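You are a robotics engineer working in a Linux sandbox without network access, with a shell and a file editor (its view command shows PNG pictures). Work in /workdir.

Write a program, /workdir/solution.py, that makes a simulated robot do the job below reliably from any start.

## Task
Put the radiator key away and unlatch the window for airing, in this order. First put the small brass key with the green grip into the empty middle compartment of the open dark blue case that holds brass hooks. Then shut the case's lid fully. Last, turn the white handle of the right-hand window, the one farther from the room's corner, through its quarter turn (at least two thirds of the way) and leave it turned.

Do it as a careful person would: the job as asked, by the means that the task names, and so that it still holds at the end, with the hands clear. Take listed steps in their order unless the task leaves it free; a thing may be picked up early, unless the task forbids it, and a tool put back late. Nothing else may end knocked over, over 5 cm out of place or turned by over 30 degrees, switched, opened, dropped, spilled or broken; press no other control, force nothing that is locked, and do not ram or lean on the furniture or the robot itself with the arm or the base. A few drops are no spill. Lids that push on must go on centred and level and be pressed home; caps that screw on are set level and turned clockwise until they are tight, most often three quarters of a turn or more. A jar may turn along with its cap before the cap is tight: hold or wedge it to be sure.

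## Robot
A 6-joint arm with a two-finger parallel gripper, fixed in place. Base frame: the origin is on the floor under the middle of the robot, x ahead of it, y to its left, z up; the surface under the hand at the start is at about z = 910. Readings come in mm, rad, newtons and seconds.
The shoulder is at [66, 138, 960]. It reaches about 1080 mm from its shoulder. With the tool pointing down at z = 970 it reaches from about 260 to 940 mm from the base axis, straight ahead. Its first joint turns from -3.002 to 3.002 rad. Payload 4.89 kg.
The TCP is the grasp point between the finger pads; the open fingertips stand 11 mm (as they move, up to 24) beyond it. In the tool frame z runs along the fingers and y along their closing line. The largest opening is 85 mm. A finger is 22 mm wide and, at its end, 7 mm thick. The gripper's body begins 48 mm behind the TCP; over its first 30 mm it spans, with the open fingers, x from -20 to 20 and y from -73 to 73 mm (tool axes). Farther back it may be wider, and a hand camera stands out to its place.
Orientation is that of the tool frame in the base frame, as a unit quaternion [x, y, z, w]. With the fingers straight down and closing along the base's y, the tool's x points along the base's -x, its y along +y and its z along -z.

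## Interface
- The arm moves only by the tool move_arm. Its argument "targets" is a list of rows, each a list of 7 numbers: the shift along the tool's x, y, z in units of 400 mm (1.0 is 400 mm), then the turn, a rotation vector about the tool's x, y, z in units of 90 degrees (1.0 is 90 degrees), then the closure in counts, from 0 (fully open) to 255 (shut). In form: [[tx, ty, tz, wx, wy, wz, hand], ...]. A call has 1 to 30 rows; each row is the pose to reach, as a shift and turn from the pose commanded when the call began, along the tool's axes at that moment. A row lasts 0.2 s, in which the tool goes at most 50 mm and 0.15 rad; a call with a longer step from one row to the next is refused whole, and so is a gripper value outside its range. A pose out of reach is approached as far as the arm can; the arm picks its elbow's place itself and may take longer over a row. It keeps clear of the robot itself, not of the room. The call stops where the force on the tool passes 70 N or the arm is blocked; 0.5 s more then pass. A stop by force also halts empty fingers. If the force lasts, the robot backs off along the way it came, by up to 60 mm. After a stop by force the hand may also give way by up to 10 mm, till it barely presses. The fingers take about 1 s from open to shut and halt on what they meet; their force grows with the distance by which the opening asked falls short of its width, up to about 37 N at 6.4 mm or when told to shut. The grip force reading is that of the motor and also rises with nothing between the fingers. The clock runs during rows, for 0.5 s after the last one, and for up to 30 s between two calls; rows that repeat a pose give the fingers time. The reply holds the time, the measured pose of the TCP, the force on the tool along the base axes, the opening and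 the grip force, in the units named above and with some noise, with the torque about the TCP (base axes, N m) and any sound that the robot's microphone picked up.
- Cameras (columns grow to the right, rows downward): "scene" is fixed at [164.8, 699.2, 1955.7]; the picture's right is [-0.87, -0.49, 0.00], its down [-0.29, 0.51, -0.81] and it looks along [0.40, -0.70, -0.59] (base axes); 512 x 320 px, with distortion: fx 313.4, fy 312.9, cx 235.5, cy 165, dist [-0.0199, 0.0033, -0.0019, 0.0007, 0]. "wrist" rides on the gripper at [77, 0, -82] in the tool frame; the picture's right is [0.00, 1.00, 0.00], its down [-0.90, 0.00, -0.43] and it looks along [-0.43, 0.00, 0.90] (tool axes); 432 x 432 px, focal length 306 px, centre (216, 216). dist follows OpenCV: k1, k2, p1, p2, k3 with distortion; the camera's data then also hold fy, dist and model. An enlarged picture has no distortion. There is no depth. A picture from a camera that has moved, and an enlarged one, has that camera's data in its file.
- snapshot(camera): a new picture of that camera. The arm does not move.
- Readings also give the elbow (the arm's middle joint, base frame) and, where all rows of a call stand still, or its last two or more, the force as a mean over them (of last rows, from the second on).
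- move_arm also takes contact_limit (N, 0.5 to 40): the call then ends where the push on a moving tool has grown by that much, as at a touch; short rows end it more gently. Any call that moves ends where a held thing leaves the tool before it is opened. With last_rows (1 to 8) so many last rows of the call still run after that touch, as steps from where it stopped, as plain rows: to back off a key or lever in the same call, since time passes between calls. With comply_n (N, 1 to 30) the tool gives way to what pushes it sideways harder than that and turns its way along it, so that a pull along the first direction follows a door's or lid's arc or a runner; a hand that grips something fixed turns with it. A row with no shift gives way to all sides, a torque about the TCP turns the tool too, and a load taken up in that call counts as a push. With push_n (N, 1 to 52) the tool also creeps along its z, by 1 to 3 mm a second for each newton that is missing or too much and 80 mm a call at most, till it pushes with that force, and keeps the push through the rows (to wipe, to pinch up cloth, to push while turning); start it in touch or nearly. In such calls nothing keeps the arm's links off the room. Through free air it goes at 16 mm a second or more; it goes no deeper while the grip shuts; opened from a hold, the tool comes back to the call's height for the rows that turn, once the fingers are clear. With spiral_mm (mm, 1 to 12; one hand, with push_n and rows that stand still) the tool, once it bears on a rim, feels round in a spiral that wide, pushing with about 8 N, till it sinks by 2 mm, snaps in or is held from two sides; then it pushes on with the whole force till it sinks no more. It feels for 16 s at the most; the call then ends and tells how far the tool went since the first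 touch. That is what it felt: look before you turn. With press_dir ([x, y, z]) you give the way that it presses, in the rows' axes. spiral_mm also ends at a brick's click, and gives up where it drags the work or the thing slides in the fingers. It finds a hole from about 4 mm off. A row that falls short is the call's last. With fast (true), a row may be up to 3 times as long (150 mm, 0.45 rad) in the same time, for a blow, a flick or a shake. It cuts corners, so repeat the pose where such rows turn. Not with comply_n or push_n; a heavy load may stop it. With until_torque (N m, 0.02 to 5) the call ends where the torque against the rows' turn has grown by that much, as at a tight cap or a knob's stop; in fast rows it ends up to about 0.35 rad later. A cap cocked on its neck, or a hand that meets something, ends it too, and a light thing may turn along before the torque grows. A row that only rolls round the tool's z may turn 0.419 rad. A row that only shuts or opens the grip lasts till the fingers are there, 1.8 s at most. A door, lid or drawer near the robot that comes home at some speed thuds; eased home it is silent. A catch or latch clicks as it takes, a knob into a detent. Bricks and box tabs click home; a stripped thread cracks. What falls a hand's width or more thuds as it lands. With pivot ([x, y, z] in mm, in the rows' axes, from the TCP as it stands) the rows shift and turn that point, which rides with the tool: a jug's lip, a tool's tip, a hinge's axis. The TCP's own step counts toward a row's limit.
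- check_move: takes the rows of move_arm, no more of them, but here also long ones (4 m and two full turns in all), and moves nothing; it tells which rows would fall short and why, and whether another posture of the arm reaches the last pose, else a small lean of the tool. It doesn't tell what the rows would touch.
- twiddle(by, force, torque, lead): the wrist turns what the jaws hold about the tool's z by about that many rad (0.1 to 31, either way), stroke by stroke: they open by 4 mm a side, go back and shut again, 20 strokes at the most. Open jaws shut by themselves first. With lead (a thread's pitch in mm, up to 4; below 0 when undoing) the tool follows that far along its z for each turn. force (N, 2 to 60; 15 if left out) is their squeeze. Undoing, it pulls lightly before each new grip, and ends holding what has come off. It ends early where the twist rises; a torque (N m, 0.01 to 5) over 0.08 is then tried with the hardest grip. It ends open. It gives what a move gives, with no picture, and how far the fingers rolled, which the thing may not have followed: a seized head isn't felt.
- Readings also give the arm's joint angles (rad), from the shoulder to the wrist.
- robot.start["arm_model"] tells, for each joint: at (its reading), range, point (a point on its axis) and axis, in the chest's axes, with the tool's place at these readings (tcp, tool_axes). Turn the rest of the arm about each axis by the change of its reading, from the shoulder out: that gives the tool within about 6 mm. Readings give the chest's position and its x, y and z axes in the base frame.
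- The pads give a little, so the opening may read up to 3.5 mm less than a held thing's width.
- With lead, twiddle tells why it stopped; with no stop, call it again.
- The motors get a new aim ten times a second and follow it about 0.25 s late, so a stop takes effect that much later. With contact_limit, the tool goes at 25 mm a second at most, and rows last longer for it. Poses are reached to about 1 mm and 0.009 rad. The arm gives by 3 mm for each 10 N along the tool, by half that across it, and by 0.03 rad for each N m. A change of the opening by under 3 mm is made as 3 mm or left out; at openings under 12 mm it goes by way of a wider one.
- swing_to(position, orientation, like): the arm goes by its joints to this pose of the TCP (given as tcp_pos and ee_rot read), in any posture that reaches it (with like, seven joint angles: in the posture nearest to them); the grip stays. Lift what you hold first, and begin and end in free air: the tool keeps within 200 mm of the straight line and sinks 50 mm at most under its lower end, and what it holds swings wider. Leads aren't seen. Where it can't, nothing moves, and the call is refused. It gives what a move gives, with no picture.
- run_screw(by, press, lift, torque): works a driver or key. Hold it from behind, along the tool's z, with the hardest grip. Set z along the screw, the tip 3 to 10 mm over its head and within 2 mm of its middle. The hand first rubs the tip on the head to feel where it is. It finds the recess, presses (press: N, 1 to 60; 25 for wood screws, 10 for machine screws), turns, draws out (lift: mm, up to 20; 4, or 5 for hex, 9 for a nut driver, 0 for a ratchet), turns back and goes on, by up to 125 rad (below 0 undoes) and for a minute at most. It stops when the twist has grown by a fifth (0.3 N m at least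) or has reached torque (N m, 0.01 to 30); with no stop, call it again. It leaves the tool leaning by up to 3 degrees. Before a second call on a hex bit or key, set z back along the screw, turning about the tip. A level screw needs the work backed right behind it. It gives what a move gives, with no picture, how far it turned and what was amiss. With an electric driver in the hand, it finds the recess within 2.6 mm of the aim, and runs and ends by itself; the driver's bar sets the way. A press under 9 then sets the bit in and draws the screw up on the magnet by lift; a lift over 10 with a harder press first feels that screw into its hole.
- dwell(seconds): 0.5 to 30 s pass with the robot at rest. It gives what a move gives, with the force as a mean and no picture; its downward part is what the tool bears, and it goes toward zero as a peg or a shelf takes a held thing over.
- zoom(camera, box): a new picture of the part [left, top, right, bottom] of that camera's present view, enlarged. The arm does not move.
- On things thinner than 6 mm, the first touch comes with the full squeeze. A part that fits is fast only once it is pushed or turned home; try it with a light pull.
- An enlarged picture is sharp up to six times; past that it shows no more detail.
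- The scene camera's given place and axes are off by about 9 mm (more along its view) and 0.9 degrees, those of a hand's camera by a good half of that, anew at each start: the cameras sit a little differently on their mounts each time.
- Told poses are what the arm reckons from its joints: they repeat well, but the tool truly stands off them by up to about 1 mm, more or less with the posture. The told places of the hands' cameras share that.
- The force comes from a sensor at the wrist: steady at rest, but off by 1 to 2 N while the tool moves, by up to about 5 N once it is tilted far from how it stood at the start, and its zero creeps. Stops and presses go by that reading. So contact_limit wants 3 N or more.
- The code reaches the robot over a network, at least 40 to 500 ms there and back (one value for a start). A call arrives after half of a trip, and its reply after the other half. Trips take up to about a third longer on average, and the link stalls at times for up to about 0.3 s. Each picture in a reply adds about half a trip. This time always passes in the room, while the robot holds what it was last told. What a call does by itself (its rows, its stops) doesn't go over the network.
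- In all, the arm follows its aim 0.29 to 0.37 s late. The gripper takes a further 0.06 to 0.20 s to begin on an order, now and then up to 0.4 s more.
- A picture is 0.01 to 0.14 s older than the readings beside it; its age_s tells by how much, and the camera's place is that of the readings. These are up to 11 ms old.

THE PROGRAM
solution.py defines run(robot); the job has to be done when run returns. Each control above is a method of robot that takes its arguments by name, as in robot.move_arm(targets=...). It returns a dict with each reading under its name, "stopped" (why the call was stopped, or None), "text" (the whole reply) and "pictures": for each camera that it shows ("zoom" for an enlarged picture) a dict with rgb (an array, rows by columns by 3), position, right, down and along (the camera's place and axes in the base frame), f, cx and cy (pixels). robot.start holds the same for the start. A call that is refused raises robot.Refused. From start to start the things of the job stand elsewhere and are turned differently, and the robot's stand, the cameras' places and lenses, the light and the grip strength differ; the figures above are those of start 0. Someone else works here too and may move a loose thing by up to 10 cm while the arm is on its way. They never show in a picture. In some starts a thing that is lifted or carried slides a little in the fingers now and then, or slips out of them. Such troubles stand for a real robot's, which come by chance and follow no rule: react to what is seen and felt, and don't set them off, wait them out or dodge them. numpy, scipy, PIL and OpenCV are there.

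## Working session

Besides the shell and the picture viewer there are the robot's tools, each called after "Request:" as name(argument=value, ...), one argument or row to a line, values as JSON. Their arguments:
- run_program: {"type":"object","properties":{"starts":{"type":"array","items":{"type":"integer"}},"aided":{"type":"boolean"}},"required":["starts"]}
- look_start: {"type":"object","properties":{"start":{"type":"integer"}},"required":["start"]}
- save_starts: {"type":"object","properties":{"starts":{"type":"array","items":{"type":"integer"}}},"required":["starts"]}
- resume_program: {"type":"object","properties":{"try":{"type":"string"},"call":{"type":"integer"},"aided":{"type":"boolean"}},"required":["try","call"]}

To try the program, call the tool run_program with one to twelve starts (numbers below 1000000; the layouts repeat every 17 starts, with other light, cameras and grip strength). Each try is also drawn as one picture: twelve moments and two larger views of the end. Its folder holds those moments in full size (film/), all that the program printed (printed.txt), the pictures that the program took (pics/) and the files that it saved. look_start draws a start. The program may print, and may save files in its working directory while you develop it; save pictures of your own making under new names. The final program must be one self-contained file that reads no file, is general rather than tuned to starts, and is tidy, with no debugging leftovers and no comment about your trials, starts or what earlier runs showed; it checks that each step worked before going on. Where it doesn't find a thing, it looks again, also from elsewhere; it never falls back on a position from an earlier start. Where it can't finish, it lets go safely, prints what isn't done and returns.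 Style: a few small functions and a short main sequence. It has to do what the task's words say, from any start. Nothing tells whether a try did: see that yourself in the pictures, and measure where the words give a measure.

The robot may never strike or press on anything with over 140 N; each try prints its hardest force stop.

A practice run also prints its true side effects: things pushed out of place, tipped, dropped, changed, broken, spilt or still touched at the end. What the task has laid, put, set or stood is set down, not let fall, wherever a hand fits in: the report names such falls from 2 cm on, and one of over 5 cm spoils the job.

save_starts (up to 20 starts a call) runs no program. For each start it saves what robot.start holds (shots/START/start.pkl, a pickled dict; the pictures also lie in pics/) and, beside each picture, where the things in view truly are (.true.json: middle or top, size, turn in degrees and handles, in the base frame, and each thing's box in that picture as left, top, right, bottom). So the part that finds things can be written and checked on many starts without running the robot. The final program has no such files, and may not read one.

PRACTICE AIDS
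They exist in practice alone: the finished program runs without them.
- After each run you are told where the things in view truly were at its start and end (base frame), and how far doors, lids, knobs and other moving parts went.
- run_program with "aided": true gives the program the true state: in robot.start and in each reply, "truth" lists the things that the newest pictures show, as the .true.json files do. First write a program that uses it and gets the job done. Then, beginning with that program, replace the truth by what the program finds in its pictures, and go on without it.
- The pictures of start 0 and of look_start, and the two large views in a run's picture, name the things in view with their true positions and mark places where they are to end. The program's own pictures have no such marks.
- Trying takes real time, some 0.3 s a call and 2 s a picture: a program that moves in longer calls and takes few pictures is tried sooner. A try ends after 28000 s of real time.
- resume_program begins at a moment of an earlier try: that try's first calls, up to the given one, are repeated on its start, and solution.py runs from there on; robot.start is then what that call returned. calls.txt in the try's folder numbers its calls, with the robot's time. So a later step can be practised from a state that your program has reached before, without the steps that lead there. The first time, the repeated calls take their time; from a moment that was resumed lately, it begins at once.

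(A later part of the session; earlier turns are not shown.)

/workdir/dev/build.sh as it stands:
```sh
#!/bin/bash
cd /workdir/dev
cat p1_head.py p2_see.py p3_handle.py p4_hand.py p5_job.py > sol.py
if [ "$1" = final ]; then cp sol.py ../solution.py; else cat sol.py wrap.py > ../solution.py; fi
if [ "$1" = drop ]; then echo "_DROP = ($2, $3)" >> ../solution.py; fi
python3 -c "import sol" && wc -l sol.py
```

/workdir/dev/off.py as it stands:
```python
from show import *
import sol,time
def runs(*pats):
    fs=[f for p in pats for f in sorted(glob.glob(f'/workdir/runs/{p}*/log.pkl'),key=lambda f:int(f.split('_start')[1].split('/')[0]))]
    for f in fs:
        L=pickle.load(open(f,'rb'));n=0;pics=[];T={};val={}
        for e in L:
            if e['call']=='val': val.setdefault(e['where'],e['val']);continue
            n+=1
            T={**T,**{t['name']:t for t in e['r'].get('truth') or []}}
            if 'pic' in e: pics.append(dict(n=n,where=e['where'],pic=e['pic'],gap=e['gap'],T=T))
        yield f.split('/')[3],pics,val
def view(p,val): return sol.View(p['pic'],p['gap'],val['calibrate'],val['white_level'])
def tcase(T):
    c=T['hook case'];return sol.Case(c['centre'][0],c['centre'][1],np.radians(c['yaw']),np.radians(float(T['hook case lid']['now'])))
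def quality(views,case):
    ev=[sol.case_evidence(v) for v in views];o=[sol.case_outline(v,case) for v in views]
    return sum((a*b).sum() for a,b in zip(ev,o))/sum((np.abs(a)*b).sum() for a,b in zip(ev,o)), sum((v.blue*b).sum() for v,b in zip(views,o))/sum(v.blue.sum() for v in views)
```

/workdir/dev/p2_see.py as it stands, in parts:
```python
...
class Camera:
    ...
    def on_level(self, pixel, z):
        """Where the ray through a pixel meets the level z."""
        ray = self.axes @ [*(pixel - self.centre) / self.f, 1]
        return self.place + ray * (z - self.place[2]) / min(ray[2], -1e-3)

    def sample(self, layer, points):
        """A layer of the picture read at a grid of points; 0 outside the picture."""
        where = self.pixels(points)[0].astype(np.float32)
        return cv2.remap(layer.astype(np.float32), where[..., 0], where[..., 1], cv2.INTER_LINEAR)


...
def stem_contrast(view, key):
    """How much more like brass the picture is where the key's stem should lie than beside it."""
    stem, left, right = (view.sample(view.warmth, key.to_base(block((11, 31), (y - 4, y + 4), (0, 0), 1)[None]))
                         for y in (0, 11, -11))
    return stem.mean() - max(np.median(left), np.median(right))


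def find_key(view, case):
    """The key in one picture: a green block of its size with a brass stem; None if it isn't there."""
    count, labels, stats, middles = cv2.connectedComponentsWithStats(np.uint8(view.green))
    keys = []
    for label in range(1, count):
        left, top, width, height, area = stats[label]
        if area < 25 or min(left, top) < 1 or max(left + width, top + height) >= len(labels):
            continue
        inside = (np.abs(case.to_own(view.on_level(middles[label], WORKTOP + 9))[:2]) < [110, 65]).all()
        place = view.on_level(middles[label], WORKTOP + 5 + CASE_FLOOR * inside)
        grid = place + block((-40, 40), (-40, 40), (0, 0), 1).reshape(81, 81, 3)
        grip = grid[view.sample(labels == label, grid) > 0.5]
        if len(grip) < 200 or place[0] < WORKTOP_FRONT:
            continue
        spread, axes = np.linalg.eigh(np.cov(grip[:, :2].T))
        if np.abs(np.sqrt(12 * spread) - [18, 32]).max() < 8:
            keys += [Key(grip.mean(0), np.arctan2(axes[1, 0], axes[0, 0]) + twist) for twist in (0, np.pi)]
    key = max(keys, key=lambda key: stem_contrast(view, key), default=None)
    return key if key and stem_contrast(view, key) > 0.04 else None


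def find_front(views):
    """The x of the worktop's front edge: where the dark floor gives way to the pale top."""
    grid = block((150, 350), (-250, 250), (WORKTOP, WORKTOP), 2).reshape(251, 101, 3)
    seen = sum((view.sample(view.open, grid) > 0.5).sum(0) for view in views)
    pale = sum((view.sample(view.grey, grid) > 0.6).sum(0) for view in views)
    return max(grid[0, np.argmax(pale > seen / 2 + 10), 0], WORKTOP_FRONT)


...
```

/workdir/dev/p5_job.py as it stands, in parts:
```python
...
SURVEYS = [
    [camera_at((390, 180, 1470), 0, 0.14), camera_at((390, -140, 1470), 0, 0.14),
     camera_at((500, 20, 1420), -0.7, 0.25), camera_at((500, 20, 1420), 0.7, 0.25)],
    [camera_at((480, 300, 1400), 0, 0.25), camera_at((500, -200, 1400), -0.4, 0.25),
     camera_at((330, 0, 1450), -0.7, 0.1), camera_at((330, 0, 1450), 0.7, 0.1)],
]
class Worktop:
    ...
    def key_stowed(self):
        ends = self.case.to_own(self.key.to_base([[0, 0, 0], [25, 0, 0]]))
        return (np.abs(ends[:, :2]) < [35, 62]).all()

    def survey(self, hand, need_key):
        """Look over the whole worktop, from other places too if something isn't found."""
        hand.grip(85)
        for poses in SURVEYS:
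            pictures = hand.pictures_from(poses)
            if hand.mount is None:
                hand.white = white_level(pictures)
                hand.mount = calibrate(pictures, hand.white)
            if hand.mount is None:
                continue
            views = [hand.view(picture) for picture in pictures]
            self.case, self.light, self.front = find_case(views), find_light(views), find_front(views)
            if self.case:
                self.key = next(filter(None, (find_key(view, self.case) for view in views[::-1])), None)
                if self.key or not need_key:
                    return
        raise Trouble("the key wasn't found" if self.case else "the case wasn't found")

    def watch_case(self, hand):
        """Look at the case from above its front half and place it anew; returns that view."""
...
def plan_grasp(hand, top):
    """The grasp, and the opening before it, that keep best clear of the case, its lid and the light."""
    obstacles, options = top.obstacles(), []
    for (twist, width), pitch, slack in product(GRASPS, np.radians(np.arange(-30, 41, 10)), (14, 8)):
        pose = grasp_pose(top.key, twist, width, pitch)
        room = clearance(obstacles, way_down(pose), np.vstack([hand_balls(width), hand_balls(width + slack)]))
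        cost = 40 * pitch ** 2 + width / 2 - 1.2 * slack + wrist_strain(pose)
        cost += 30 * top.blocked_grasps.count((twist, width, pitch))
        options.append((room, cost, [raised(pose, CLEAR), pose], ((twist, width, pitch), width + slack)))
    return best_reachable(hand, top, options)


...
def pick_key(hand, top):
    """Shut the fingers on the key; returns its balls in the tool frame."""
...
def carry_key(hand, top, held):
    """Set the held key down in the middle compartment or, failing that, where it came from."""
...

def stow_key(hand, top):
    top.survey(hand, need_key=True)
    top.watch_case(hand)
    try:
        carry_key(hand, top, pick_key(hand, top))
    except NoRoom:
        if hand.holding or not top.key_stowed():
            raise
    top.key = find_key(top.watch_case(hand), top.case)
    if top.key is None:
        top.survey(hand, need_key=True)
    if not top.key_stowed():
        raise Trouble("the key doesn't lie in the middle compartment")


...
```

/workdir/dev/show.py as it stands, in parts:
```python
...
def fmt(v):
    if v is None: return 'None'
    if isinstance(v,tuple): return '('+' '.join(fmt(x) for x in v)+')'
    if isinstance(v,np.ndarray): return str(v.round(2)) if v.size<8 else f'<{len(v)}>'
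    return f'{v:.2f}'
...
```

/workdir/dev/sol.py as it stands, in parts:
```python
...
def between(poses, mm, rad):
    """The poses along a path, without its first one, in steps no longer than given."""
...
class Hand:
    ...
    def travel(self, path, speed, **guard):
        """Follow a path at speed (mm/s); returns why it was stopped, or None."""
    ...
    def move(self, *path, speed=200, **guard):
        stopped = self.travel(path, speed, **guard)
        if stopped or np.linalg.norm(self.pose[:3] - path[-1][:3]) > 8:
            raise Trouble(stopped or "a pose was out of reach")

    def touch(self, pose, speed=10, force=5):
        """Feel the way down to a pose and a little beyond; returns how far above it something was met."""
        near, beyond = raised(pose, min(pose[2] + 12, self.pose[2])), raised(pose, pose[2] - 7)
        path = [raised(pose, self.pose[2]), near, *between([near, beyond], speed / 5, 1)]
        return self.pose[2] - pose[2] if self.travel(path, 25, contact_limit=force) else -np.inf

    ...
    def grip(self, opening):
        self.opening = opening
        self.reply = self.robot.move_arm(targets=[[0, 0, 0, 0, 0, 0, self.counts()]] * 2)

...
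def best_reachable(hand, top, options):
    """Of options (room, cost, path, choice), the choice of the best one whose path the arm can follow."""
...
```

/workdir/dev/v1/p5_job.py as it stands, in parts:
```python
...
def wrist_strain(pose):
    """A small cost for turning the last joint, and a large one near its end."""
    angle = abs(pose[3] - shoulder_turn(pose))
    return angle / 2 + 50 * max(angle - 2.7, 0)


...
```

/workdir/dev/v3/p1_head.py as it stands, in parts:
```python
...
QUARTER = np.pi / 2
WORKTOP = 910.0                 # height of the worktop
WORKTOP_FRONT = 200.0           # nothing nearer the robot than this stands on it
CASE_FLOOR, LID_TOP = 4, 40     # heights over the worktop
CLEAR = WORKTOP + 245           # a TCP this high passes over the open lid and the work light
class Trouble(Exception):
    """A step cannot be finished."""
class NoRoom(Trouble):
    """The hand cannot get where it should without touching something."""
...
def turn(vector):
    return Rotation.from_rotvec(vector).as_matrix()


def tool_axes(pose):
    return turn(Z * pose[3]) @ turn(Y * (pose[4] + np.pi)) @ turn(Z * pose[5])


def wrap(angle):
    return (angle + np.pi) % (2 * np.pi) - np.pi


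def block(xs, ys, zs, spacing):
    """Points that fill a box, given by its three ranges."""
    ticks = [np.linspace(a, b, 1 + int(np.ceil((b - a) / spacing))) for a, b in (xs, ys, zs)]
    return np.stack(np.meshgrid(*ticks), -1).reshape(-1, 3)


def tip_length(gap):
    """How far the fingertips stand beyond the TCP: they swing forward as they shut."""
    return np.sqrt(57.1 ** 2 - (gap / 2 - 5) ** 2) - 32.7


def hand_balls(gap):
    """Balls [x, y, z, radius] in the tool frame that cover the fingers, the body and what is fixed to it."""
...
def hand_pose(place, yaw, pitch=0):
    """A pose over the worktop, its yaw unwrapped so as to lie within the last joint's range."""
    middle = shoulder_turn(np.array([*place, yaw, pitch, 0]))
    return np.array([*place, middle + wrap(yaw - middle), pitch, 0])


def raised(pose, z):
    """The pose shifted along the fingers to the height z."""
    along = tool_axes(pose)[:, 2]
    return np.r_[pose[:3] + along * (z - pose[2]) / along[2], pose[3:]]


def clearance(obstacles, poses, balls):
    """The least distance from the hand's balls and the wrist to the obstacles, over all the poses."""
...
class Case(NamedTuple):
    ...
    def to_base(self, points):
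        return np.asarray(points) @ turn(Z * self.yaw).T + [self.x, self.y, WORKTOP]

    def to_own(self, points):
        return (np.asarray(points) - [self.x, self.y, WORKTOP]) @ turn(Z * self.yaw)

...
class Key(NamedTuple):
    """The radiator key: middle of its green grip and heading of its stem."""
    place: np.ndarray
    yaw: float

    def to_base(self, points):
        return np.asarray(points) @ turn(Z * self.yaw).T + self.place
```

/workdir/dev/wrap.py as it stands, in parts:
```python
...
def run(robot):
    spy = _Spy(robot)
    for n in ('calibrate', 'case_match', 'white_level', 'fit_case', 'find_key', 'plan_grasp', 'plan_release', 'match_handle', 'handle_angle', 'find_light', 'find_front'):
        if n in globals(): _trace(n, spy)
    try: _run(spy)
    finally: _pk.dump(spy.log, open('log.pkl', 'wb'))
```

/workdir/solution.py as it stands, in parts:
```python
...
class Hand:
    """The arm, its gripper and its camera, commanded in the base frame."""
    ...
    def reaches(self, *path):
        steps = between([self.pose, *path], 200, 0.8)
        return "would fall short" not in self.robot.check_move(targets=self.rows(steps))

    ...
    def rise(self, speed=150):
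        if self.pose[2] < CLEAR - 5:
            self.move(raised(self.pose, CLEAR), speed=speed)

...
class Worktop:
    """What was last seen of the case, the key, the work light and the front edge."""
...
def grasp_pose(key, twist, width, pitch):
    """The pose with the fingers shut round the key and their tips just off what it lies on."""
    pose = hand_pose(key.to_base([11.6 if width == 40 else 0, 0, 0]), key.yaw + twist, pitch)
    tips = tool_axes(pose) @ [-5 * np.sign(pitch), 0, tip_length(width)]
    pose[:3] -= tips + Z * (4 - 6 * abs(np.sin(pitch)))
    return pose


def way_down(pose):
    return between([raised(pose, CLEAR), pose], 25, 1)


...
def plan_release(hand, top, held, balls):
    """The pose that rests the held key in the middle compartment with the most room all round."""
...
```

View /tmp/m.png

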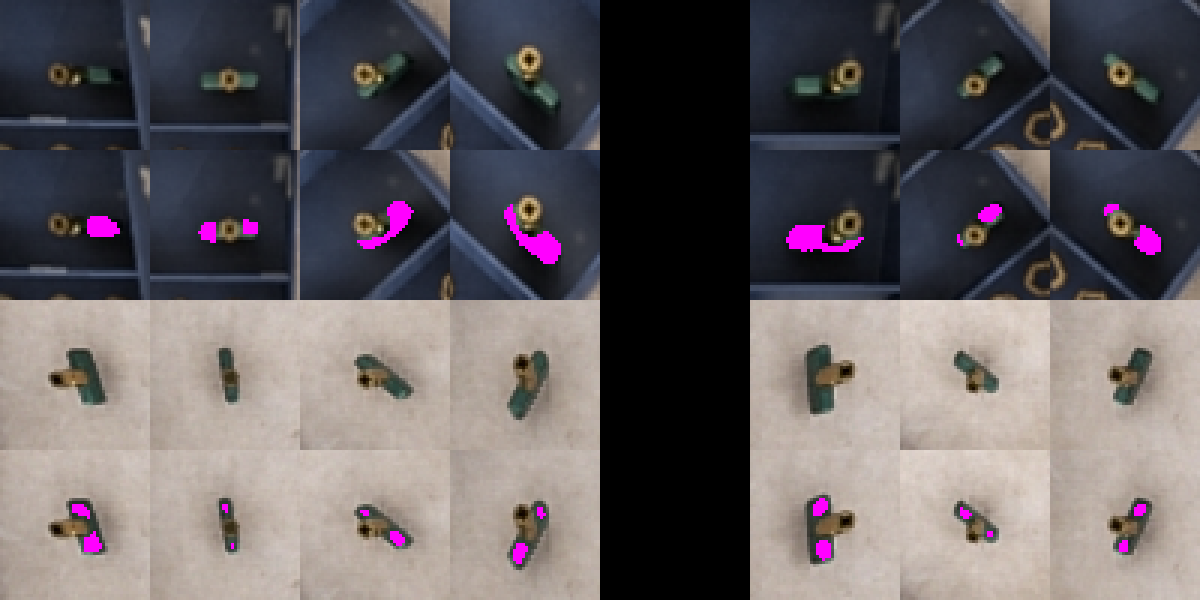

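```bash
cd /workdir/dev; mkdir -p v4; cp p*.py v4/; python3 - <<'E'
def edit(f):
    global s,cur
    if cur: open(cur,'w').write(s)
    cur=f
    if f: s=open(f).read()
def sub(a,b,n=1):
    global s
    assert s.count(a)==n,(a,s.count(a)); s=s.replace(a,b)
cur=None
edit('p1_head.py')
sub('''    """The radiator key: middle of its green grip and heading of its stem."""
    place: np.ndarray
    yaw: float
''','''    """The radiator key: middle of its green grip, heading of its stem, and whether it lies flat."""
    place: np.ndarray
    yaw: float
    flat: bool = True
''')
edit('p2_see.py')
a=s.index('def find_key(');b=s.index('def find_front')
s=s[:a]+'''def green_patches(view, case):
    """The green patches in a picture: each one's middle, the heading across it, and its width and length."""
    joined = cv2.morphologyEx(np.uint8(view.green), cv2.MORPH_CLOSE, np.ones((11, 11)))
    count, labels, stats, middles = cv2.connectedComponentsWithStats(joined)
    for label in range(1, count):
        left, top, width, height, area = stats[label]
        if area < 25 or min(left, top) < 1 or max(left + width, top + height) >= len(labels):
            continue
        inside = (np.abs(case.to_own(view.on_level(middles[label], WORKTOP + 9))[:2]) < [110, 65]).all()
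        place = view.on_level(middles[label], WORKTOP + 5 + CASE_FLOOR * inside)
        grid = place + block((-40, 40), (-40, 40), (0, 0), 1).reshape(81, 81, 3)
        patch = grid[view.sample(labels == label, grid) > 0.5]
        if len(patch) > 80 and place[0] > WORKTOP_FRONT:
            spread, axes = np.linalg.eigh(np.cov(patch[:, :2].T))
            yield patch.mean(0), np.arctan2(axes[1, 0], axes[0, 0]), np.sqrt(12 * spread)


def find_key(view, case):
    """The key lying flat: a green block of its size with a brass stem; None if it isn't there."""
    keys = [Key(place, yaw + twist) for place, yaw, size in green_patches(view, case) for twist in (0, np.pi)
            if np.abs(size - [18, 32]).max() < 8]
    key = max(keys, key=lambda key: stem_contrast(view, key), default=None)
    return key if key and stem_contrast(view, key) > 0.04 else None


def find_upright_key(views, case):
    """The key standing on its grip or on edge: a green strip no longer than the grip; None if there is none."""
    strips = [(size, Key(place, yaw, flat=False)) for view in views for place, yaw, size in green_patches(view, case)
              if size[0] < 22 and 20 < size[1] < 42]
    return max(strips, key=lambda strip: strip[0][1] / strip[0][0])[1] if len(strips) > 1 else None


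'''+s[b:]
edit('p5_job.py')
sub('''        return (np.abs(ends[:, :2]) < [35, 62]).all()
''','''        return self.key.flat and (np.abs(ends[:, :2]) < [35, 62]).all()
''')
sub('''        hand.grip(85)
        for poses in SURVEYS:''','''        hand.grip(85)
        seen = []
        for poses in SURVEYS:''')
sub('''            views = [hand.view(picture) for picture in pictures]
''','''            views = [hand.view(picture) for picture in pictures]
            seen += views
''')
sub('''        raise Trouble("the key wasn't found" if self.case else "the case wasn't found")
''','''        self.key = self.case and find_upright_key(seen, self.case)
        if not self.key:
            raise Trouble("the key wasn't found" if self.case else "the case wasn't found")
''')
sub('''def stow_key(hand, top):
    top.survey(hand, need_key=True)
    top.watch_case(hand)
    try:
        carry_key(hand, top, pick_key(hand, top))
    except NoRoom:
        if hand.holding or not top.key_stowed():
            raise
''','''def draw_key_clear(hand, top):
    """With the shut fingertips on it, draw the key toward free space; that also lays it flat."""
    obstacles, balls, options = top.obstacles(), hand_balls(0), []
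    for heading, twist, pitch in product(np.arange(8) * QUARTER / 2, np.arange(4) * QUARTER, (0, -0.3, 0.3, -0.6, 0.6)):
        start = hand_pose(top.key.place + 5 * Z, top.key.yaw + twist, pitch)
        start[:3] -= tool_axes(start) @ [-9 * np.sign(pitch), 0, tip_length(0)]
        pull = np.r_[turn(Z * (top.key.yaw + heading)) @ X * 30, 0, 0, 0]
        path = [raised(start, CLEAR), start, start + pull, raised(start + pull, CLEAR)]
        freedom = obstacles.query(top.key.place + pull[:3] + np.outer([0, 60, 120], Z))[0].clip(max=60).sum()
        cost = 40 * pitch ** 2 + wrist_strain(start) - freedom / 2 + (0 if top.key.flat else 30 * abs(np.sin(heading)))
        if top.key.place[0] + pull[0] > top.front + 30:
            options.append((clearance(obstacles, between(path, 25, 1), balls), cost, path, (start, pull)))
    start, pull = best_reachable(hand, top, options)
    hand.opening = 0
    hand.move(raised(start, CLEAR), speed=150)
    if -7 < hand.touch(start, force=3) < 40:
        hand.travel([hand.pose + pull], 20, contact_limit=20)
    hand.move(raised(hand.pose, hand.pose[2] + 30), speed=50)


def stow_key(hand, top):
    top.survey(hand, need_key=True)
    top.watch_case(hand)
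    try:
        held = pick_key(hand, top)
    except NoRoom:
        if not top.key_stowed():
            draw_key_clear(hand, top)
            raise
    else:
        carry_key(hand, top, held)
''')
sub('''    """The grasp, and the opening before it, that keep best clear of the case, its lid and the light."""
''','''    """The grasp, and the opening before it, that keep best clear of the case, its lid and the light."""
    if not top.key.flat:
        raise NoRoom("the key can't be taken while it stands upright")
''')
edit('wrap.py')
sub("'find_key',","'find_key', 'find_upright_key',")
edit(None)
E
./build.sh; cat > t20.py <<'E'
from off import *
import collections
other=collections.Counter();miss=collections.Counter();tot=collections.Counter();err=[]
for name,pics,val in runs('010','011','012','014','015','016','019'):
    up=[p for p in pics if p['T']['radiator key']['tilt']==90 and 'survey' in p['where']][:8]
    if up: print(name,up[0]['T']['radiator key']['centre'],up[0]['T']['radiator key']['yaw'],fmt(tuple(sol.find_upright_key([view(p,val) for p in up],tcase(up[0]['T'])))))
    for p in pics:
        if 'handle' in p['where'] or 'hook case lid' not in p['T']: continue
        v=view(p,val);k=p['T']['radiator key'];case=tcase(p['T'])
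        for pl,yaw,size in sol.green_patches(v,case):
            if np.linalg.norm(pl-k['centre'])>40 and 'survey' in p['where']: other[(tuple((pl[:2]/30).round()*30),tuple((size/5).round()*5))]+=1
        if 'approach' in p['where']:
            f=sol.find_key(v,case);tot['a']+=1
            if f is None: miss[name]+=1
            else: err.append((np.linalg.norm((f.to_base([11,0,0])-k['centre'])[:2]),abs(np.degrees(sol.wrap(f.yaw-np.radians(k['yaw']))))))
print(other);print(tot,miss,np.percentile(err,[50,90,99],axis=0))
E
python3 t20.py
```

```text
911 sol.py
014_start2000 [387.0, -115.0, 934.0] -146.0 ([ 387.26 -114.68  919.  ] -3.04 0.00)
014_start2004 [413.0, -118.0, 930.0] 164.0 ([ 411.68 -115.67  915.  ] -1.40 0.00)
Counter({((np.float64(630.0), np.float64(60.0)), (np.float64(10.0), np.float64(20.0))): 3, ((np.float64(330.0), np.float64(-450.0)), (np.float64(0.0), np.float64(80.0))): 2, ((np.float64(390.0), np.float64(-480.0)), (np.float64(5.0), np.float64(30.0))): 2, ((np.float64(360.0), np.float64(-450.0)), (np.float64(25.0), np.float64(90.0))): 2, ((np.float64(360.0), np.float64(-450.0)), (np.float64(30.0), np.float64(90.0))): 2, ((np.float64(630.0), np.float64(60.0)), (np.float64(10.0), np.float64(25.0))): 2, ((np.float64(390.0), np.float64(-480.0)), (np.float64(5.0), np.float64(35.0))): 1, ((np.float64(360.0), np.float64(-450.0)), (np.float64(20.0), np.float64(90.0))): 1, ((np.float64(300.0), np.float64(-450.0)), (np.float64(10.0), np.float64(45.0))): 1, ((np.float64(360.0), np.float64(-450.0)), (np.float64(5.0), np.float64(45.0))): 1, ((np.float64(330.0), np.float64(-450.0)), (np.float64(5.0), np.float64(80.0))): 1, ((np.float64(360.0), np.float64(-450.0)), (np.float64(5.0), np.float64(50.0))): 1, ((np.float64(630.0), np.float64(60.0)), (np.float64(5.0), np.float64(20.0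))): 1})
Counter({'a': 307}) Counter({'012_start1007': 1, '012_start1010': 1, '014_start2007': 1, '015_start2006': 1, '016_start2005': 1, '019_start3003': 1}) [[0.87 0.67]
 [2.05 1.7 ]
 [4.98 2.97]]
```

```bash
cd /workdir/dev; cat > t21.py <<'E'
from off import *
for name,pics,val in runs('010','011','012','014','015','016','019'):
    for p in pics:
        if 'survey' not in p['where']: continue
        v=view(p,val);k=p['T']['radiator key'];case=tcase(p['T'])
        for pl,yaw,size in sol.green_patches(v,case):
            far=np.linalg.norm(pl-k['centre'])>40
            if (far or k['tilt']==90) and size[0]<22 and 20<size[1]<42:
                g=pl+sol.block((-12,12),(-12,12),(15,15),1)[None]
                print(name,'FALSE' if far else 'true',pl[:2].round(),size.round(),round(v.sample(v.brass,g).mean(),2),round(v.sample(v.grey,g).mean(),2))
E
python3 t21.py
```

```text
014_start2000 true [ 387. -115.] [ 8. 34.] 0.06 0.25
014_start2000 true [ 387. -114.] [11. 34.] 0.12 0.28
014_start2000 true [ 386. -113.] [11. 31.] 0.12 0.32
014_start2000 true [ 389. -114.] [10. 32.] 0.14 0.21
014_start2000 true [ 389. -114.] [12. 31.] 0.05 0.27
014_start2000 true [ 387. -113.] [12. 32.] 0.12 0.26
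014_start2000 true [ 387. -114.] [11. 34.] 0.12 0.3
014_start2000 true [ 389. -114.] [11. 31.] 0.13 0.27
014_start2000 true [ 387. -113.] [ 9. 32.] 0.06 0.25
014_start2000 true [ 387. -114.] [11. 35.] 0.1 0.27
014_start2000 true [ 387. -114.] [11. 32.] 0.1 0.32
014_start2000 true [ 390. -113.] [11. 34.] 0.11 0.26
014_start2000 true [ 388. -114.] [11. 32.] 0.08 0.25
014_start2000 true [ 386. -113.] [11. 32.] 0.11 0.3
014_start2000 true [ 389. -115.] [10. 33.] 0.16 0.27
014_start2000 true [ 388. -113.] [10. 33.] 0.05 0.25
014_start2000 true [ 387. -113.] [11. 34.] 0.13 0.26
014_start2000 true [ 387. -113.] [11. 33.] 0.11 0.3
014_start2000 true [ 389. -113.] [11. 33.] 0.12 0.23
014_start2004 true [ 414. -121.] [ 8. 30.] 0.21 0.55
014_start2004 true [ 412. -116.] [ 7. 28.] 0.18 0.57
014_start2004 true [ 414. -121.] [ 8. 29.] 0.22 0.53
014_start2004 true [ 412. -116.] [ 6. 30.] 0.15 0.55
014_start2004 true [ 414. -121.] [ 8. 28.] 0.21 0.55
014_start2004 true [ 411. -116.] [ 6. 28.] 0.18 0.6
014_start2004 true [ 414. -121.] [ 8. 28.] 0.21 0.57
014_start2004 true [ 412. -115.] [ 7. 28.] 0.18 0.53
014_start2004 true [ 414. -121.] [ 8. 27.] 0.2 0.54
014_start2004 true [ 412. -115.] [ 7. 28.] 0.18 0.63
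014_start2005 FALSE [ 384. -467.] [ 4. 29.] 0.0 0.55
014_start2005 FALSE [ 384. -469.] [ 4. 35.] 0.0 0.56
015_start2005 FALSE [ 385. -466.] [ 4. 29.] 0.0 0.55
016_start2005 FALSE [633.  67.] [ 8. 23.] 0.0 0.76
016_start2005 FALSE [632.  67.] [ 8. 23.] 0.0 0.7
016_start2005 FALSE [633.  67.] [ 9. 22.] 0.0 0.72
016_start2022 FALSE [634.  70.] [ 8. 20.] 0.0 0.74
016_start2022 FALSE [634.  69.] [ 7. 22.] 0.0 0.75
016_start2022 FALSE [635.  70.] [ 8. 21.] 0.0 0.7
```

```bash
cd /workdir/dev; python3 - <<'E'
s=open('p2_see.py').read()
a=s.index('def find_upright_key');b=s.index('def find_front')
s=s[:a]+'''def find_upright_key(views, case):
    """The key standing on its grip or on edge: a green strip with brass next to it; None if there is none."""
    around = block((-12, 12), (-12, 12), (15, 15), 1)[None]
    strips = [(width / length, Key(place, yaw, flat=False))
              for view in views for place, yaw, (width, length) in green_patches(view, case)
              if width < 22 and 24 < length < 42 and view.sample(view.brass, place + around).mean() > 0.03]
    return min(strips, key=lambda strip: strip[0])[1] if strips else None


'''+s[b:]
open('p2_see.py','w').write(s)
E
cat > stage.py <<'E'

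_job = _run
def _run(robot):
    global plan_grasp
    hand, top = Hand(robot), Worktop()
    T = {t['name']: t for t in robot.start['truth']}
    lay = {(355, 67): 0, (611, 128): 1, (480, 95): 2, (535, 217): 3, (545, 173): 4, (570, 105): 5, (522, 96): 6, (496, 9): 7, (452, 136): 8, (312, 182): 9, (388, -63): 10,
           (621, 101): 11, (360, 19): 12, (533, 296): 13, (425, 130): 14, (417, 17): 15, (606, 251): 16}[tuple(int(c) for c in T['radiator key']['centre'][:2])]
    kind = _STAGE[lay]; print('stage', kind); real = plan_grasp
    if kind == 'noroom':
        def once(*a):
            globals()['plan_grasp'] = real; raise NoRoom('staged')
        plan_grasp = once
        return _job(robot)
    top.survey(hand, True); top.watch_case(hand)
    if kind in ('upright', 'edge'):
        w = 32 if kind == 'upright' else 40
        opts = [((t, w, 0.785), w + 12) for t in ((0,) if w == 32 else (QUARTER, -QUARTER))] + ([((np.pi, w, -0.785), w + 12)] if w == 32 else [((t, w, -0.785), w + 12) for t in (QUARTER, -QUARTER)])
        ob = top.obstacles()
        def room(o):
            p = grasp_pose(top.key, *o[0]); q = grasp_pose(top.key, *o[0][:2], -o[0][2])
            return min(clearance(ob, way_down(p) + way_down(q), hand_balls(w + 12)), 30) - wrist_strain(p) - 100 * (not hand.reaches(raised(p, CLEAR), p, raised(q, CLEAR), q))
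        o = max(opts, key=room); print('room', room(o))
        plan_grasp = lambda *a: o
        held = pick_key(hand, top); plan_grasp = real
        p = hand.pose.copy(); q = grasp_pose(top.key, *o[0][:2], -o[0][2]); q[2] += 5 if w == 32 else 12
        up = np.r_[0, 0, 50, 0, 0, 0]
        hand.move(p + up, q + up, speed=80); hand.touch(q, force=3); hand.grip(hand.gap + 12); hand.move(raised(hand.pose, hand.pose[2] + 50), speed=30); hand.rise()
    else:
        held = pick_key(hand, top); balls = np.vstack([hand_balls(hand.gap + 7), held])
        goal = plan_release(hand, top, held, balls)
        goal[:3] += turn(Z * top.case.yaw) @ np.array(kind, float)
        hand.rise(); hand.move(raised(goal, CLEAR), raised(goal, goal[2] + 38), speed=80); hand.grip(hand.gap + 20); hand.rise()
    hand.move(hand_pose([500, 100, 1250], 0))
    robot.start = dict(hand.reply, pictures=robot.start['pictures'])
    _job(robot)
E
./build.sh; cat stage.py >> ../solution.py; echo "_STAGE={1:'upright',3:'edge',13:'upright',7:'noroom',10:'noroom',2:(55,5,0),15:(-56,20,0),11:(85,-30,0)}" >> ../solution.py; python3 -c "print([s%17 for s in (4013,4015,4008,4002,4005,4014,4010,4006)])"
```

```text
913 sol.py
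[1, 3, 13, 7, 10, 2, 15, 11]
```

Request:
run_program(
  starts=[4013,4015,4008,4002,4005,4014,4010,4006],
  aided=true,
)

```text
start 4013: the program crashed; ended at 75 s after 31 calls; force stops 0; side effects: hook case was pushed out of place; hook case lid is still touched; picture: runs/020_start4013/film.png
truly, at the start (base frame, mm): radiator key middle [611.0, 128.0, 915.0], turned 138.0 degrees; hook case middle [449.0, 109.0, 928.0], turned 113.0 degrees; hook case lid middle [376.0, 78.0, 1016.0], turned to 100.0 degrees (shut 0.0, open 115.0); second window handle middle [1018.0, 32.0, 1448.0], turned to 0.0 degrees (shut 0.0, open 90.0); work light switch middle [611.0, -114.0, 1084.0], turned to -7.0 degrees (shut -7.0, open 7.0); work light middle [662.0, -96.0, 995.0], turned -70.0 degrees; cup hook middle [446.0, 30.0, 917.0], turned 111.0 degrees; cup hook middle [478.0, 44.0, 917.0], turned 113.0 degrees; cup hook middle [507.0, 57.0, 917.0], turned 115.0 degrees; battery pack middle [688.0, -86.0, 953.0], turned -70.0 degrees; cup hook middle [401.0, 167.0, 917.0], turned 114.0 degrees; cup hook middle [438.0, 183.0, 917.0], turned 111.0 degrees; laser measure middle [370.0, -331.0, 924.0], turned 2.0 degrees
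truly, at the end (base frame, mm): radiator key middle [626.0, 136.0, 930.0], turned -95.0 degrees; hook case middle [516.0, 158.0, 945.0], turned 126.0 degrees; hook case lid middle [421.0, 91.0, 998.0], turned to 115.0 degrees (shut 0.0, open 115.0); second window handle middle [1018.0, 32.0, 1448.0], turned to 0.0 degrees (shut 0.0, open 90.0); battery pack middle [688.0, -86.0, 953.0], turned -70.0 degrees; work light middle [662.0, -96.0, 995.0], turned -70.0 degrees; sink tap middle [835.0, 374.0, 992.0], turned to 0.0 degrees (shut 0.0, open 60.0); duster middle [682.0, -352.0, 913.0], its own corners [[557.0, -254.0, 913.0], [582.0, -470.0, 914.0], [800.0, -446.0, 914.0], [776.0, -230.0, 914.0]], 100% lying open
truly, parts that move: hook case lid turns from 0 (shut) to 115 (open) degrees: 100 at the start, 100 to 115 on the way, 115 at the end; second window handle turns from 0 (shut) to 90 (open) degrees: 0 at the start, 0 to 0 on the way, 0 at the end; work light switch turns from -7 (shut) to 7 (open) degrees: -7 at the start, -7 to -7 on the way, -7 at the end; sink tap turns from 0 (shut) to 60 (open) degrees: 0 at the start, 0 to 0 on the way, 0 at the end
stage upright
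room -91.05870444406466
Traceback (most recent call last):
  File "solution.py", line 950, in run
    try: _run(spy)
         ~~~~^^^^^
  File "solution.py", line 979, in _run
    hand.move(p + up, q + up, speed=80); hand.touch(q, force=3); hand.grip(hand.gap + 12); hand.move(raised(hand.pose, hand.pose[2] + 50), speed=30); hand.rise()
                                                                                                                                                      ~~~~~~~~~^^
  File "solution.py", line 526, in rise
    self.move(raised(self.pose, CLEAR), speed=speed)
    ~~~~~~~~~^^^^^^^^^^^^^^^^^^^^^^^^^^^^^^^^^^^^^^^
  File "solution.py", line 516, in move
    raise Trouble(stopped or "a pose was out of reach")
<run_path>.Trouble: a pose was out of reach

start 4015: the program ran to its end; ended at 273 s after 141 calls; force stops 0; side effects: none; picture: runs/020_start4015/film.png
truly, at the start (base frame, mm): radiator key middle [535.0, 217.0, 915.0], turned 177.0 degrees; hook case middle [378.0, -49.0, 928.0], turned -172.0 degrees; hook case lid middle [389.0, -128.0, 1016.0], turned to 100.0 degrees (shut 0.0, open 115.0); second window handle middle [1018.0, 132.0, 1448.0], turned to 0.0 degrees (shut 0.0, open 90.0); work light switch middle [611.0, -14.0, 1084.0], turned to -7.0 degrees (shut -7.0, open 7.0); work light middle [662.0, 4.0, 995.0], turned -70.0 degrees; battery pack middle [688.0, 14.0, 953.0], turned -70.0 degrees; cup hook middle [444.0, -6.0, 917.0], turned -170.0 degrees; cup hook middle [448.0, -38.0, 917.0], turned -172.0 degrees; cup hook middle [453.0, -73.0, 917.0], turned -175.0 degrees
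truly, at the end (base frame, mm): radiator key middle [536.0, 231.0, 926.0], turned 178.0 degrees; hook case middle [378.0, -49.0, 928.0], turned -172.0 degrees; hook case lid middle [389.0, -128.0, 1016.0], turned to 100.0 degrees (shut 0.0, open 115.0); second window handle middle [1018.0, 132.0, 1448.0], turned to 0.0 degrees (shut 0.0, open 90.0); work light switch middle [611.0, -14.0, 1084.0], turned to -7.0 degrees (shut -7.0, open 7.0)
truly, parts that move: hook case lid turns from 0 (shut) to 115 (open) degrees: 100 at the start, 100 to 100 on the way, 100 at the end; second window handle turns from 0 (shut) to 90 (open) degrees: 0 at the start, 0 to 0 on the way, 0 at the end; work light switch turns from -7 (shut) to 7 (open) degrees: -7 at the start, -7 to -7 on the way, -7 at the end; sink tap turns from 0 (shut) to 60 (open) degrees: 0 at the start, 0 to 0 on the way, 0 at the end; laser measure key slides from 0 (shut) to 4 (open) mm: -0 at the start, -0 to -0 on the way, -0 at the end
stage edge
room -23.145389722402086
Trouble: the key wasn't found
Trouble: the key wasn't found
Trouble: the key wasn't found
Trouble: the key wasn't found
Trouble: the key wasn't found
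Trouble: the key wasn't found
Not done: put the key into the case; shut the lid; turn the window handle

start 4008: the program crashed; ended at 23 s after 15 calls; force stops 0; side effects: none; picture: runs/020_start4008/film.png
truly, at the start (base frame, mm): radiator key middle [533.0, 296.0, 915.0], turned 159.0 degrees; hook case middle [417.0, -33.0, 928.0], turned 148.0 degrees; hook case lid middle [374.0, -100.0, 1016.0], turned to 100.0 degrees (shut 0.0, open 115.0); second window handle middle [1018.0, 182.0, 1448.0], turned to 0.0 degrees (shut 0.0, open 90.0); work light switch middle [611.0, 36.0, 1084.0], turned to -7.0 degrees (shut -7.0, open 7.0); work light middle [662.0, 54.0, 995.0], turned -70.0 degrees; battery pack middle [688.0, 64.0, 953.0], turned -70.0 degrees; cup hook middle [366.0, 22.0, 917.0], turned 146.0 degrees; cup hook middle [495.0, -42.0, 917.0], turned 150.0 degrees; cup hook middle [477.0, -70.0, 917.0], turned 148.0 degrees
truly, at the end (base frame, mm): radiator key middle [533.0, 296.0, 915.0], turned 159.0 degrees; hook case middle [417.0, -33.0, 928.0], turned 148.0 degrees; hook case lid middle [374.0, -100.0, 1016.0], turned to 100.0 degrees (shut 0.0, open 115.0); second window handle middle [1018.0, 182.0, 1448.0], turned to 0.0 degrees (shut 0.0, open 90.0); work light switch middle [611.0, 36.0, 1084.0], turned to -7.0 degrees (shut -7.0, open 7.0); cup hook middle [366.0, 22.0, 917.0], turned 146.0 degrees; cup hook middle [345.0, -13.0, 917.0], turned 149.0 degrees; work light middle [662.0, 54.0, 995.0], turned -70.0 degrees; cup hook middle [477.0, -70.0, 917.0], turned 148.0 degrees; battery pack middle [688.0, 64.0, 953.0], turned -70.0 degrees; cup hook middle [459.0, -100.0, 917.0], turned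 145.0 degrees
truly, parts that move: hook case lid turns from 0 (shut) to 115 (open) degrees: 100 at the start, 100 to 100 on the way, 100 at the end; second window handle turns from 0 (shut) to 90 (open) degrees: 0 at the start, 0 to 0 on the way, 0 at the end; work light switch turns from -7 (shut) to 7 (open) degrees: -7 at the start, -7 to -7 on the way, -7 at the end; laser measure key slides from 0 (shut) to 4 (open) mm: -0 at the start, -0 to -0 on the way, -0 at the end
stage upright
room -70.4711046306818
Traceback (most recent call last):
  File "solution.py", line 950, in run
    try: _run(spy)
         ~~~~^^^^^
  File "solution.py", line 976, in _run
    held = pick_key(hand, top); plan_grasp = real
  File "solution.py", line 683, in pick_key
    twist, width, pitch = approach_key(hand, top)
                          ~~~~~~~~~~~~^^^^^^^^^^^
  File "solution.py", line 665, in approach_key
    hand.move(raised(grasp_pose(top.key, *grasp), CLEAR), speed=150)
    ~~~~~~~~~^^^^^^^^^^^^^^^^^^^^^^^^^^^^^^^^^^^^^^^^^^^^^^^^^^^^^^^
  File "solution.py", line 516, in move
    raise Trouble(stopped or "a pose was out of reach")
<run_path>.Trouble: a pose was out of reach

start 4002: the program ran to its end; ended at 203 s after 79 calls; force stops 0; side effects: none; picture: runs/020_start4002/film.png
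truly, at the start (base frame, mm): radiator key middle [496.0, 9.0, 915.0], turned -17.0 degrees; hook case middle [375.0, -136.0, 928.0], turned 18.0 degrees; hook case lid middle [350.0, -60.0, 1016.0], turned to 100.0 degrees (shut 0.0, open 115.0); second window handle middle [1018.0, 32.0, 1448.0], turned to 0.0 degrees (shut 0.0, open 90.0); work light switch middle [611.0, -114.0, 1084.0], turned to -7.0 degrees (shut -7.0, open 7.0); work light middle [662.0, -96.0, 995.0], turned -70.0 degrees; cup hook middle [436.0, -93.0, 917.0], turned 19.0 degrees; battery pack middle [688.0, -86.0, 953.0], turned -70.0 degrees; cup hook middle [450.0, -131.0, 917.0], turned 16.0 degrees
truly, at the end (base frame, mm): hook case middle [375.0, -136.0, 928.0], turned 19.0 degrees; hook case lid middle [376.0, -138.0, 949.0], turned to -0.0 degrees (shut 0.0, open 115.0); second window handle middle [1018.0, 1.0, 1471.0], turned to 89.2 degrees (shut 0.0, open 90.0); second window middle [1066.0, -192.0, 1459.0], turned to 0.0 degrees (shut 0.0, open 55.0)
truly, parts that move: hook case lid turns from 0 (shut) to 115 (open) degrees: 100 at the start, -0 to 100 on the way, -0 at the end; second window handle turns from 0 (shut) to 90 (open) degrees: 0 at the start, 0 to 89.2 on the way, 89.2 at the end; work light switch turns from -7 (shut) to 7 (open) degrees: -7 at the start, -7 to -7 on the way, -7 at the end; left window unit door turns from 0 (shut) to 100 (open) degrees: 0 at the start, 0 to 0 on the way, 0 at the end; second window turns from 0 (shut) to 55 (open) degrees: 0 at the start, 0 to 0 on the way, 0 at the end
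stage noroom
Trouble: staged
Done: the key is in the case, the lid is shut and the handle is turned.

start 4005: the program ran to its end; ended at 188 s after 79 calls; force stops 0; side effects: none; picture: runs/020_start4005/film.png
truly, at the start (base frame, mm): radiator key middle [388.0, -63.0, 915.0], turned -171.0 degrees; hook case middle [340.0, -216.0, 928.0], turned -89.0 degrees; hook case lid middle [420.0, -215.0, 1016.0], turned to 100.0 degrees (shut 0.0, open 115.0); second window handle middle [1018.0, 32.0, 1448.0], turned to 0.0 degrees (shut 0.0, open 90.0); work light switch middle [611.0, -114.0, 1084.0], turned to -7.0 degrees (shut -7.0, open 7.0); work light middle [662.0, -96.0, 995.0], turned -70.0 degrees; battery pack middle [688.0, -86.0, 953.0], turned -70.0 degrees; cup hook middle [373.0, -144.0, 917.0], turned -92.0 degrees
truly, at the end (base frame, mm): hook case middle [340.0, -216.0, 928.0], turned -89.0 degrees; hook case lid middle [338.0, -216.0, 949.0], turned to -0.0 degrees (shut 0.0, open 115.0); second window handle middle [1018.0, 1.0, 1471.0], turned to 89.0 degrees (shut 0.0, open 90.0); second window middle [1066.0, -192.0, 1459.0], turned to 0.0 degrees (shut 0.0, open 55.0)
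truly, parts that move: hook case lid turns from 0 (shut) to 115 (open) degrees: 100 at the start, -0 to 100 on the way, -0 at the end; second window handle turns from 0 (shut) to 90 (open) degrees: 0 at the start, 0 to 89 on the way, 89 at the end; work light switch turns from -7 (shut) to 7 (open) degrees: -7 at the start, -7 to -7 on the way, -7 at the end; laser measure key slides from 0 (shut) to 4 (open) mm: -0 at the start, -0 to -0 on the way, -0 at the end; left window unit door turns from 0 (shut) to 100 (open) degrees: 0 at the start, 0 to 0 on the way, 0 at the end; damp meter switch turns from -7 (shut) to 7 (open) degrees: -7 at the start, -7 to -7 on the way, -7 at the end; second window turns from 0 (shut) to 55 (open) degrees: 0 at the start, 0 to 0 on the way, 0 at the end
stage noroom
Trouble: staged
Done: the key is in the case, the lid is shut and the handle is turned.

start 4014: the program ran to its end; ended at 200 s after 89 calls; force stops 0; side effects: none; picture: runs/020_start4014/film.png
truly, at the start (base frame, mm): radiator key middle [480.0, 95.0, 915.0], turned -56.0 degrees; hook case middle [380.0, -26.0, 928.0], turned -174.0 degrees; hook case lid middle [389.0, -105.0, 1016.0], turned to 100.0 degrees (shut 0.0, open 115.0); second window handle middle [1018.0, 132.0, 1448.0], turned to 0.0 degrees (shut 0.0, open 90.0); work light switch middle [611.0, -14.0, 1084.0], turned to -7.0 degrees (shut -7.0, open 7.0); work light middle [662.0, 4.0, 995.0], turned -70.0 degrees; cup hook middle [447.0, 15.0, 917.0], turned -171.0 degrees; battery pack middle [688.0, 14.0, 953.0], turned -70.0 degrees; cup hook middle [450.0, -17.0, 917.0], turned -173.0 degrees; cup hook middle [455.0, -52.0, 917.0], turned -176.0 degrees
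truly, at the end (base frame, mm): hook case middle [380.0, -26.0, 928.0], turned -174.0 degrees; hook case lid middle [380.0, -24.0, 949.0], turned to -0.0 degrees (shut 0.0, open 115.0); second window handle middle [1018.0, 101.0, 1471.0], turned to 89.6 degrees (shut 0.0, open 90.0); second window middle [1066.0, -92.0, 1459.0], turned to 0.0 degrees (shut 0.0, open 55.0)
truly, parts that move: hook case lid turns from 0 (shut) to 115 (open) degrees: 100 at the start, -0 to 100.1 on the way, -0 at the end; second window handle turns from 0 (shut) to 90 (open) degrees: 0 at the start, 0 to 89.6 on the way, 89.6 at the end; work light switch turns from -7 (shut) to 7 (open) degrees: -7 at the start, -7 to -7 on the way, -7 at the end; left window unit door turns from 0 (shut) to 100 (open) degrees: 0 at the start, 0 to 0 on the way, 0 at the end; second window turns from 0 (shut) to 55 (open) degrees: 0 at the start, 0 to 0 on the way, 0 at the end
stage (55, 5, 0)
Done: the key is in the case, the lid is shut and the handle is turned.

start 4010: the program ran to its end; ended at 296 s after 137 calls; force stops 0; side effects: none; picture: runs/020_start4010/film.png
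truly, at the start (base frame, mm): radiator key middle [417.0, 17.0, 915.0], turned 107.0 degrees; hook case middle [406.0, -301.0, 928.0], turned 92.0 degrees; hook case lid middle [326.0, -304.0, 1016.0], turned to 100.0 degrees (shut 0.0, open 115.0); second window handle middle [1018.0, 32.0, 1448.0], turned to 0.0 degrees (shut 0.0, open 90.0); work light switch middle [611.0, -114.0, 1084.0], turned to -7.0 degrees (shut -7.0, open 7.0); work light middle [662.0, -96.0, 995.0], turned -70.0 degrees; battery pack middle [688.0, -86.0, 953.0], turned -70.0 degrees
truly, at the end (base frame, mm): radiator key middle [390.0, -353.0, 938.0], turned 90.0 degrees; hook case middle [406.0, -301.0, 928.0], turned 92.0 degrees; hook case lid middle [325.0, -305.0, 1016.0], turned to 100.8 degrees (shut 0.0, open 115.0); second window handle middle [1018.0, 32.0, 1448.0], turned to 0.0 degrees (shut 0.0, open 90.0); cup hook middle [375.0, -374.0, 917.0], turned 90.0 degrees; cup hook middle [410.0, -372.0, 917.0], turned 93.0 degrees; cup hook middle [442.0, -370.0, 917.0], turned 95.0 degrees; laser measure key middle [389.0, -471.0, 942.0], slid to -0.0 (shut 0.0, open 4.0); laser measure middle [414.0, -470.0, 924.0], turned 2.0 degrees; cup hook middle [382.0, -230.0, 917.0], turned 93.0 degrees; cup hook middle [422.0, -228.0, 917.0], turned 90.0 degrees; damp meter middle [397.0, -601.0, 924.0], turned -10.0 degrees; duster middle [682.0, -352.0, 913.0], its own corners [[557.0, -254.0, 913.0], [582.0, -470.0, 914.0], [800.0, -446.0, 914.0], [776.0, -230.0, 914.0]], 100% lying open; work light middle [662.0, -96.0, 995.0], turned -70.0 degrees
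truly, parts that move: hook case lid turns from 0 (shut) to 115 (open) degrees: 100 at the start, 100 to 100.8 on the way, 100.8 at the end; second window handle turns from 0 (shut) to 90 (open) degrees: 0 at the start, 0 to 0 on the way, 0 at the end; work light switch turns from -7 (shut) to 7 (open) degrees: -7 at the start, -7 to -7 on the way, -7 at the end; laser measure key slides from 0 (shut) to 4 (open) mm: -0 at the start, -0 to -0 on the way, -0 at the end; damp meter switch turns from -7 (shut) to 7 (open) degrees: -7 at the start, -7 to -7 on the way, -7 at the end
stage (-56, 20, 0)
Trouble: the key is no longer seen where it was
Trouble: the key is no longer seen where it was
Trouble: the key is no longer seen where it was
Trouble: the key is no longer seen where it was
Trouble: the key is no longer seen where it was
Trouble: the key is no longer seen where it was
Not done: put the key into the case; shut the lid; turn the window handle

start 4006: the program crashed; ended at 45 s after 24 calls; force stops 0; side effects: none; picture: runs/020_start4006/film.png
truly, at the start (base frame, mm): radiator key middle [621.0, 101.0, 915.0], turned 18.0 degrees; hook case middle [376.0, -142.0, 928.0], turned -180.0 degrees; hook case lid middle [376.0, -222.0, 1016.0], turned to 100.0 degrees (shut 0.0, open 115.0); second window handle middle [1018.0, 32.0, 1448.0], turned to 0.0 degrees (shut 0.0, open 90.0); work light middle [662.0, -96.0, 995.0], turned -70.0 degrees; battery pack middle [688.0, -86.0, 953.0], turned -70.0 degrees; cup hook middle [447.0, -108.0, 917.0], turned -177.0 degrees; cup hook middle [447.0, -141.0, 917.0], turned -180.0 degrees
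truly, at the end (base frame, mm): radiator key middle [595.0, 62.0, 916.0], turned 146.0 degrees; hook case middle [376.0, -142.0, 928.0], turned -180.0 degrees; hook case lid middle [376.0, -222.0, 1016.0], turned to 100.0 degrees (shut 0.0, open 115.0); second window handle middle [1018.0, 32.0, 1448.0], turned to 0.0 degrees (shut 0.0, open 90.0); work light middle [662.0, -96.0, 995.0], turned -70.0 degrees; battery pack middle [688.0, -86.0, 953.0], turned -70.0 degrees
truly, parts that move: hook case lid turns from 0 (shut) to 115 (open) degrees: 100 at the start, 100 to 100 on the way, 100 at the end; second window handle turns from 0 (shut) to 90 (open) degrees: 0 at the start, 0 to 0 on the way, 0 at the end; work light switch turns from -7 (shut) to 7 (open) degrees: -7 at the start, -7 to -7 on the way, -7 at the end; sink tap turns from 0 (shut) to 60 (open) degrees: 0 at the start, 0 to 0 on the way, 0 at the end
stage (85, -30, 0)
Traceback (most recent call last):
  File "solution.py", line 950, in run
    try: _run(spy)
         ~~~~^^^^^
  File "solution.py", line 984, in _run
    hand.rise(); hand.move(raised(goal, CLEAR), raised(goal, goal[2] + 38), speed=80); hand.grip(hand.gap + 20); hand.rise()
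    ~~~~~~~~~^^
  File "solution.py", line 526, in rise
    self.move(raised(self.pose, CLEAR), speed=speed)
    ~~~~~~~~~^^^^^^^^^^^^^^^^^^^^^^^^^^^^^^^^^^^^^^^
  File "solution.py", line 516, in move
    raise Trouble(stopped or "a pose was out of reach")
<run_path>.Trouble: stopped in row 6: the held thing left the tool; the commanded pose is now the measured one
```

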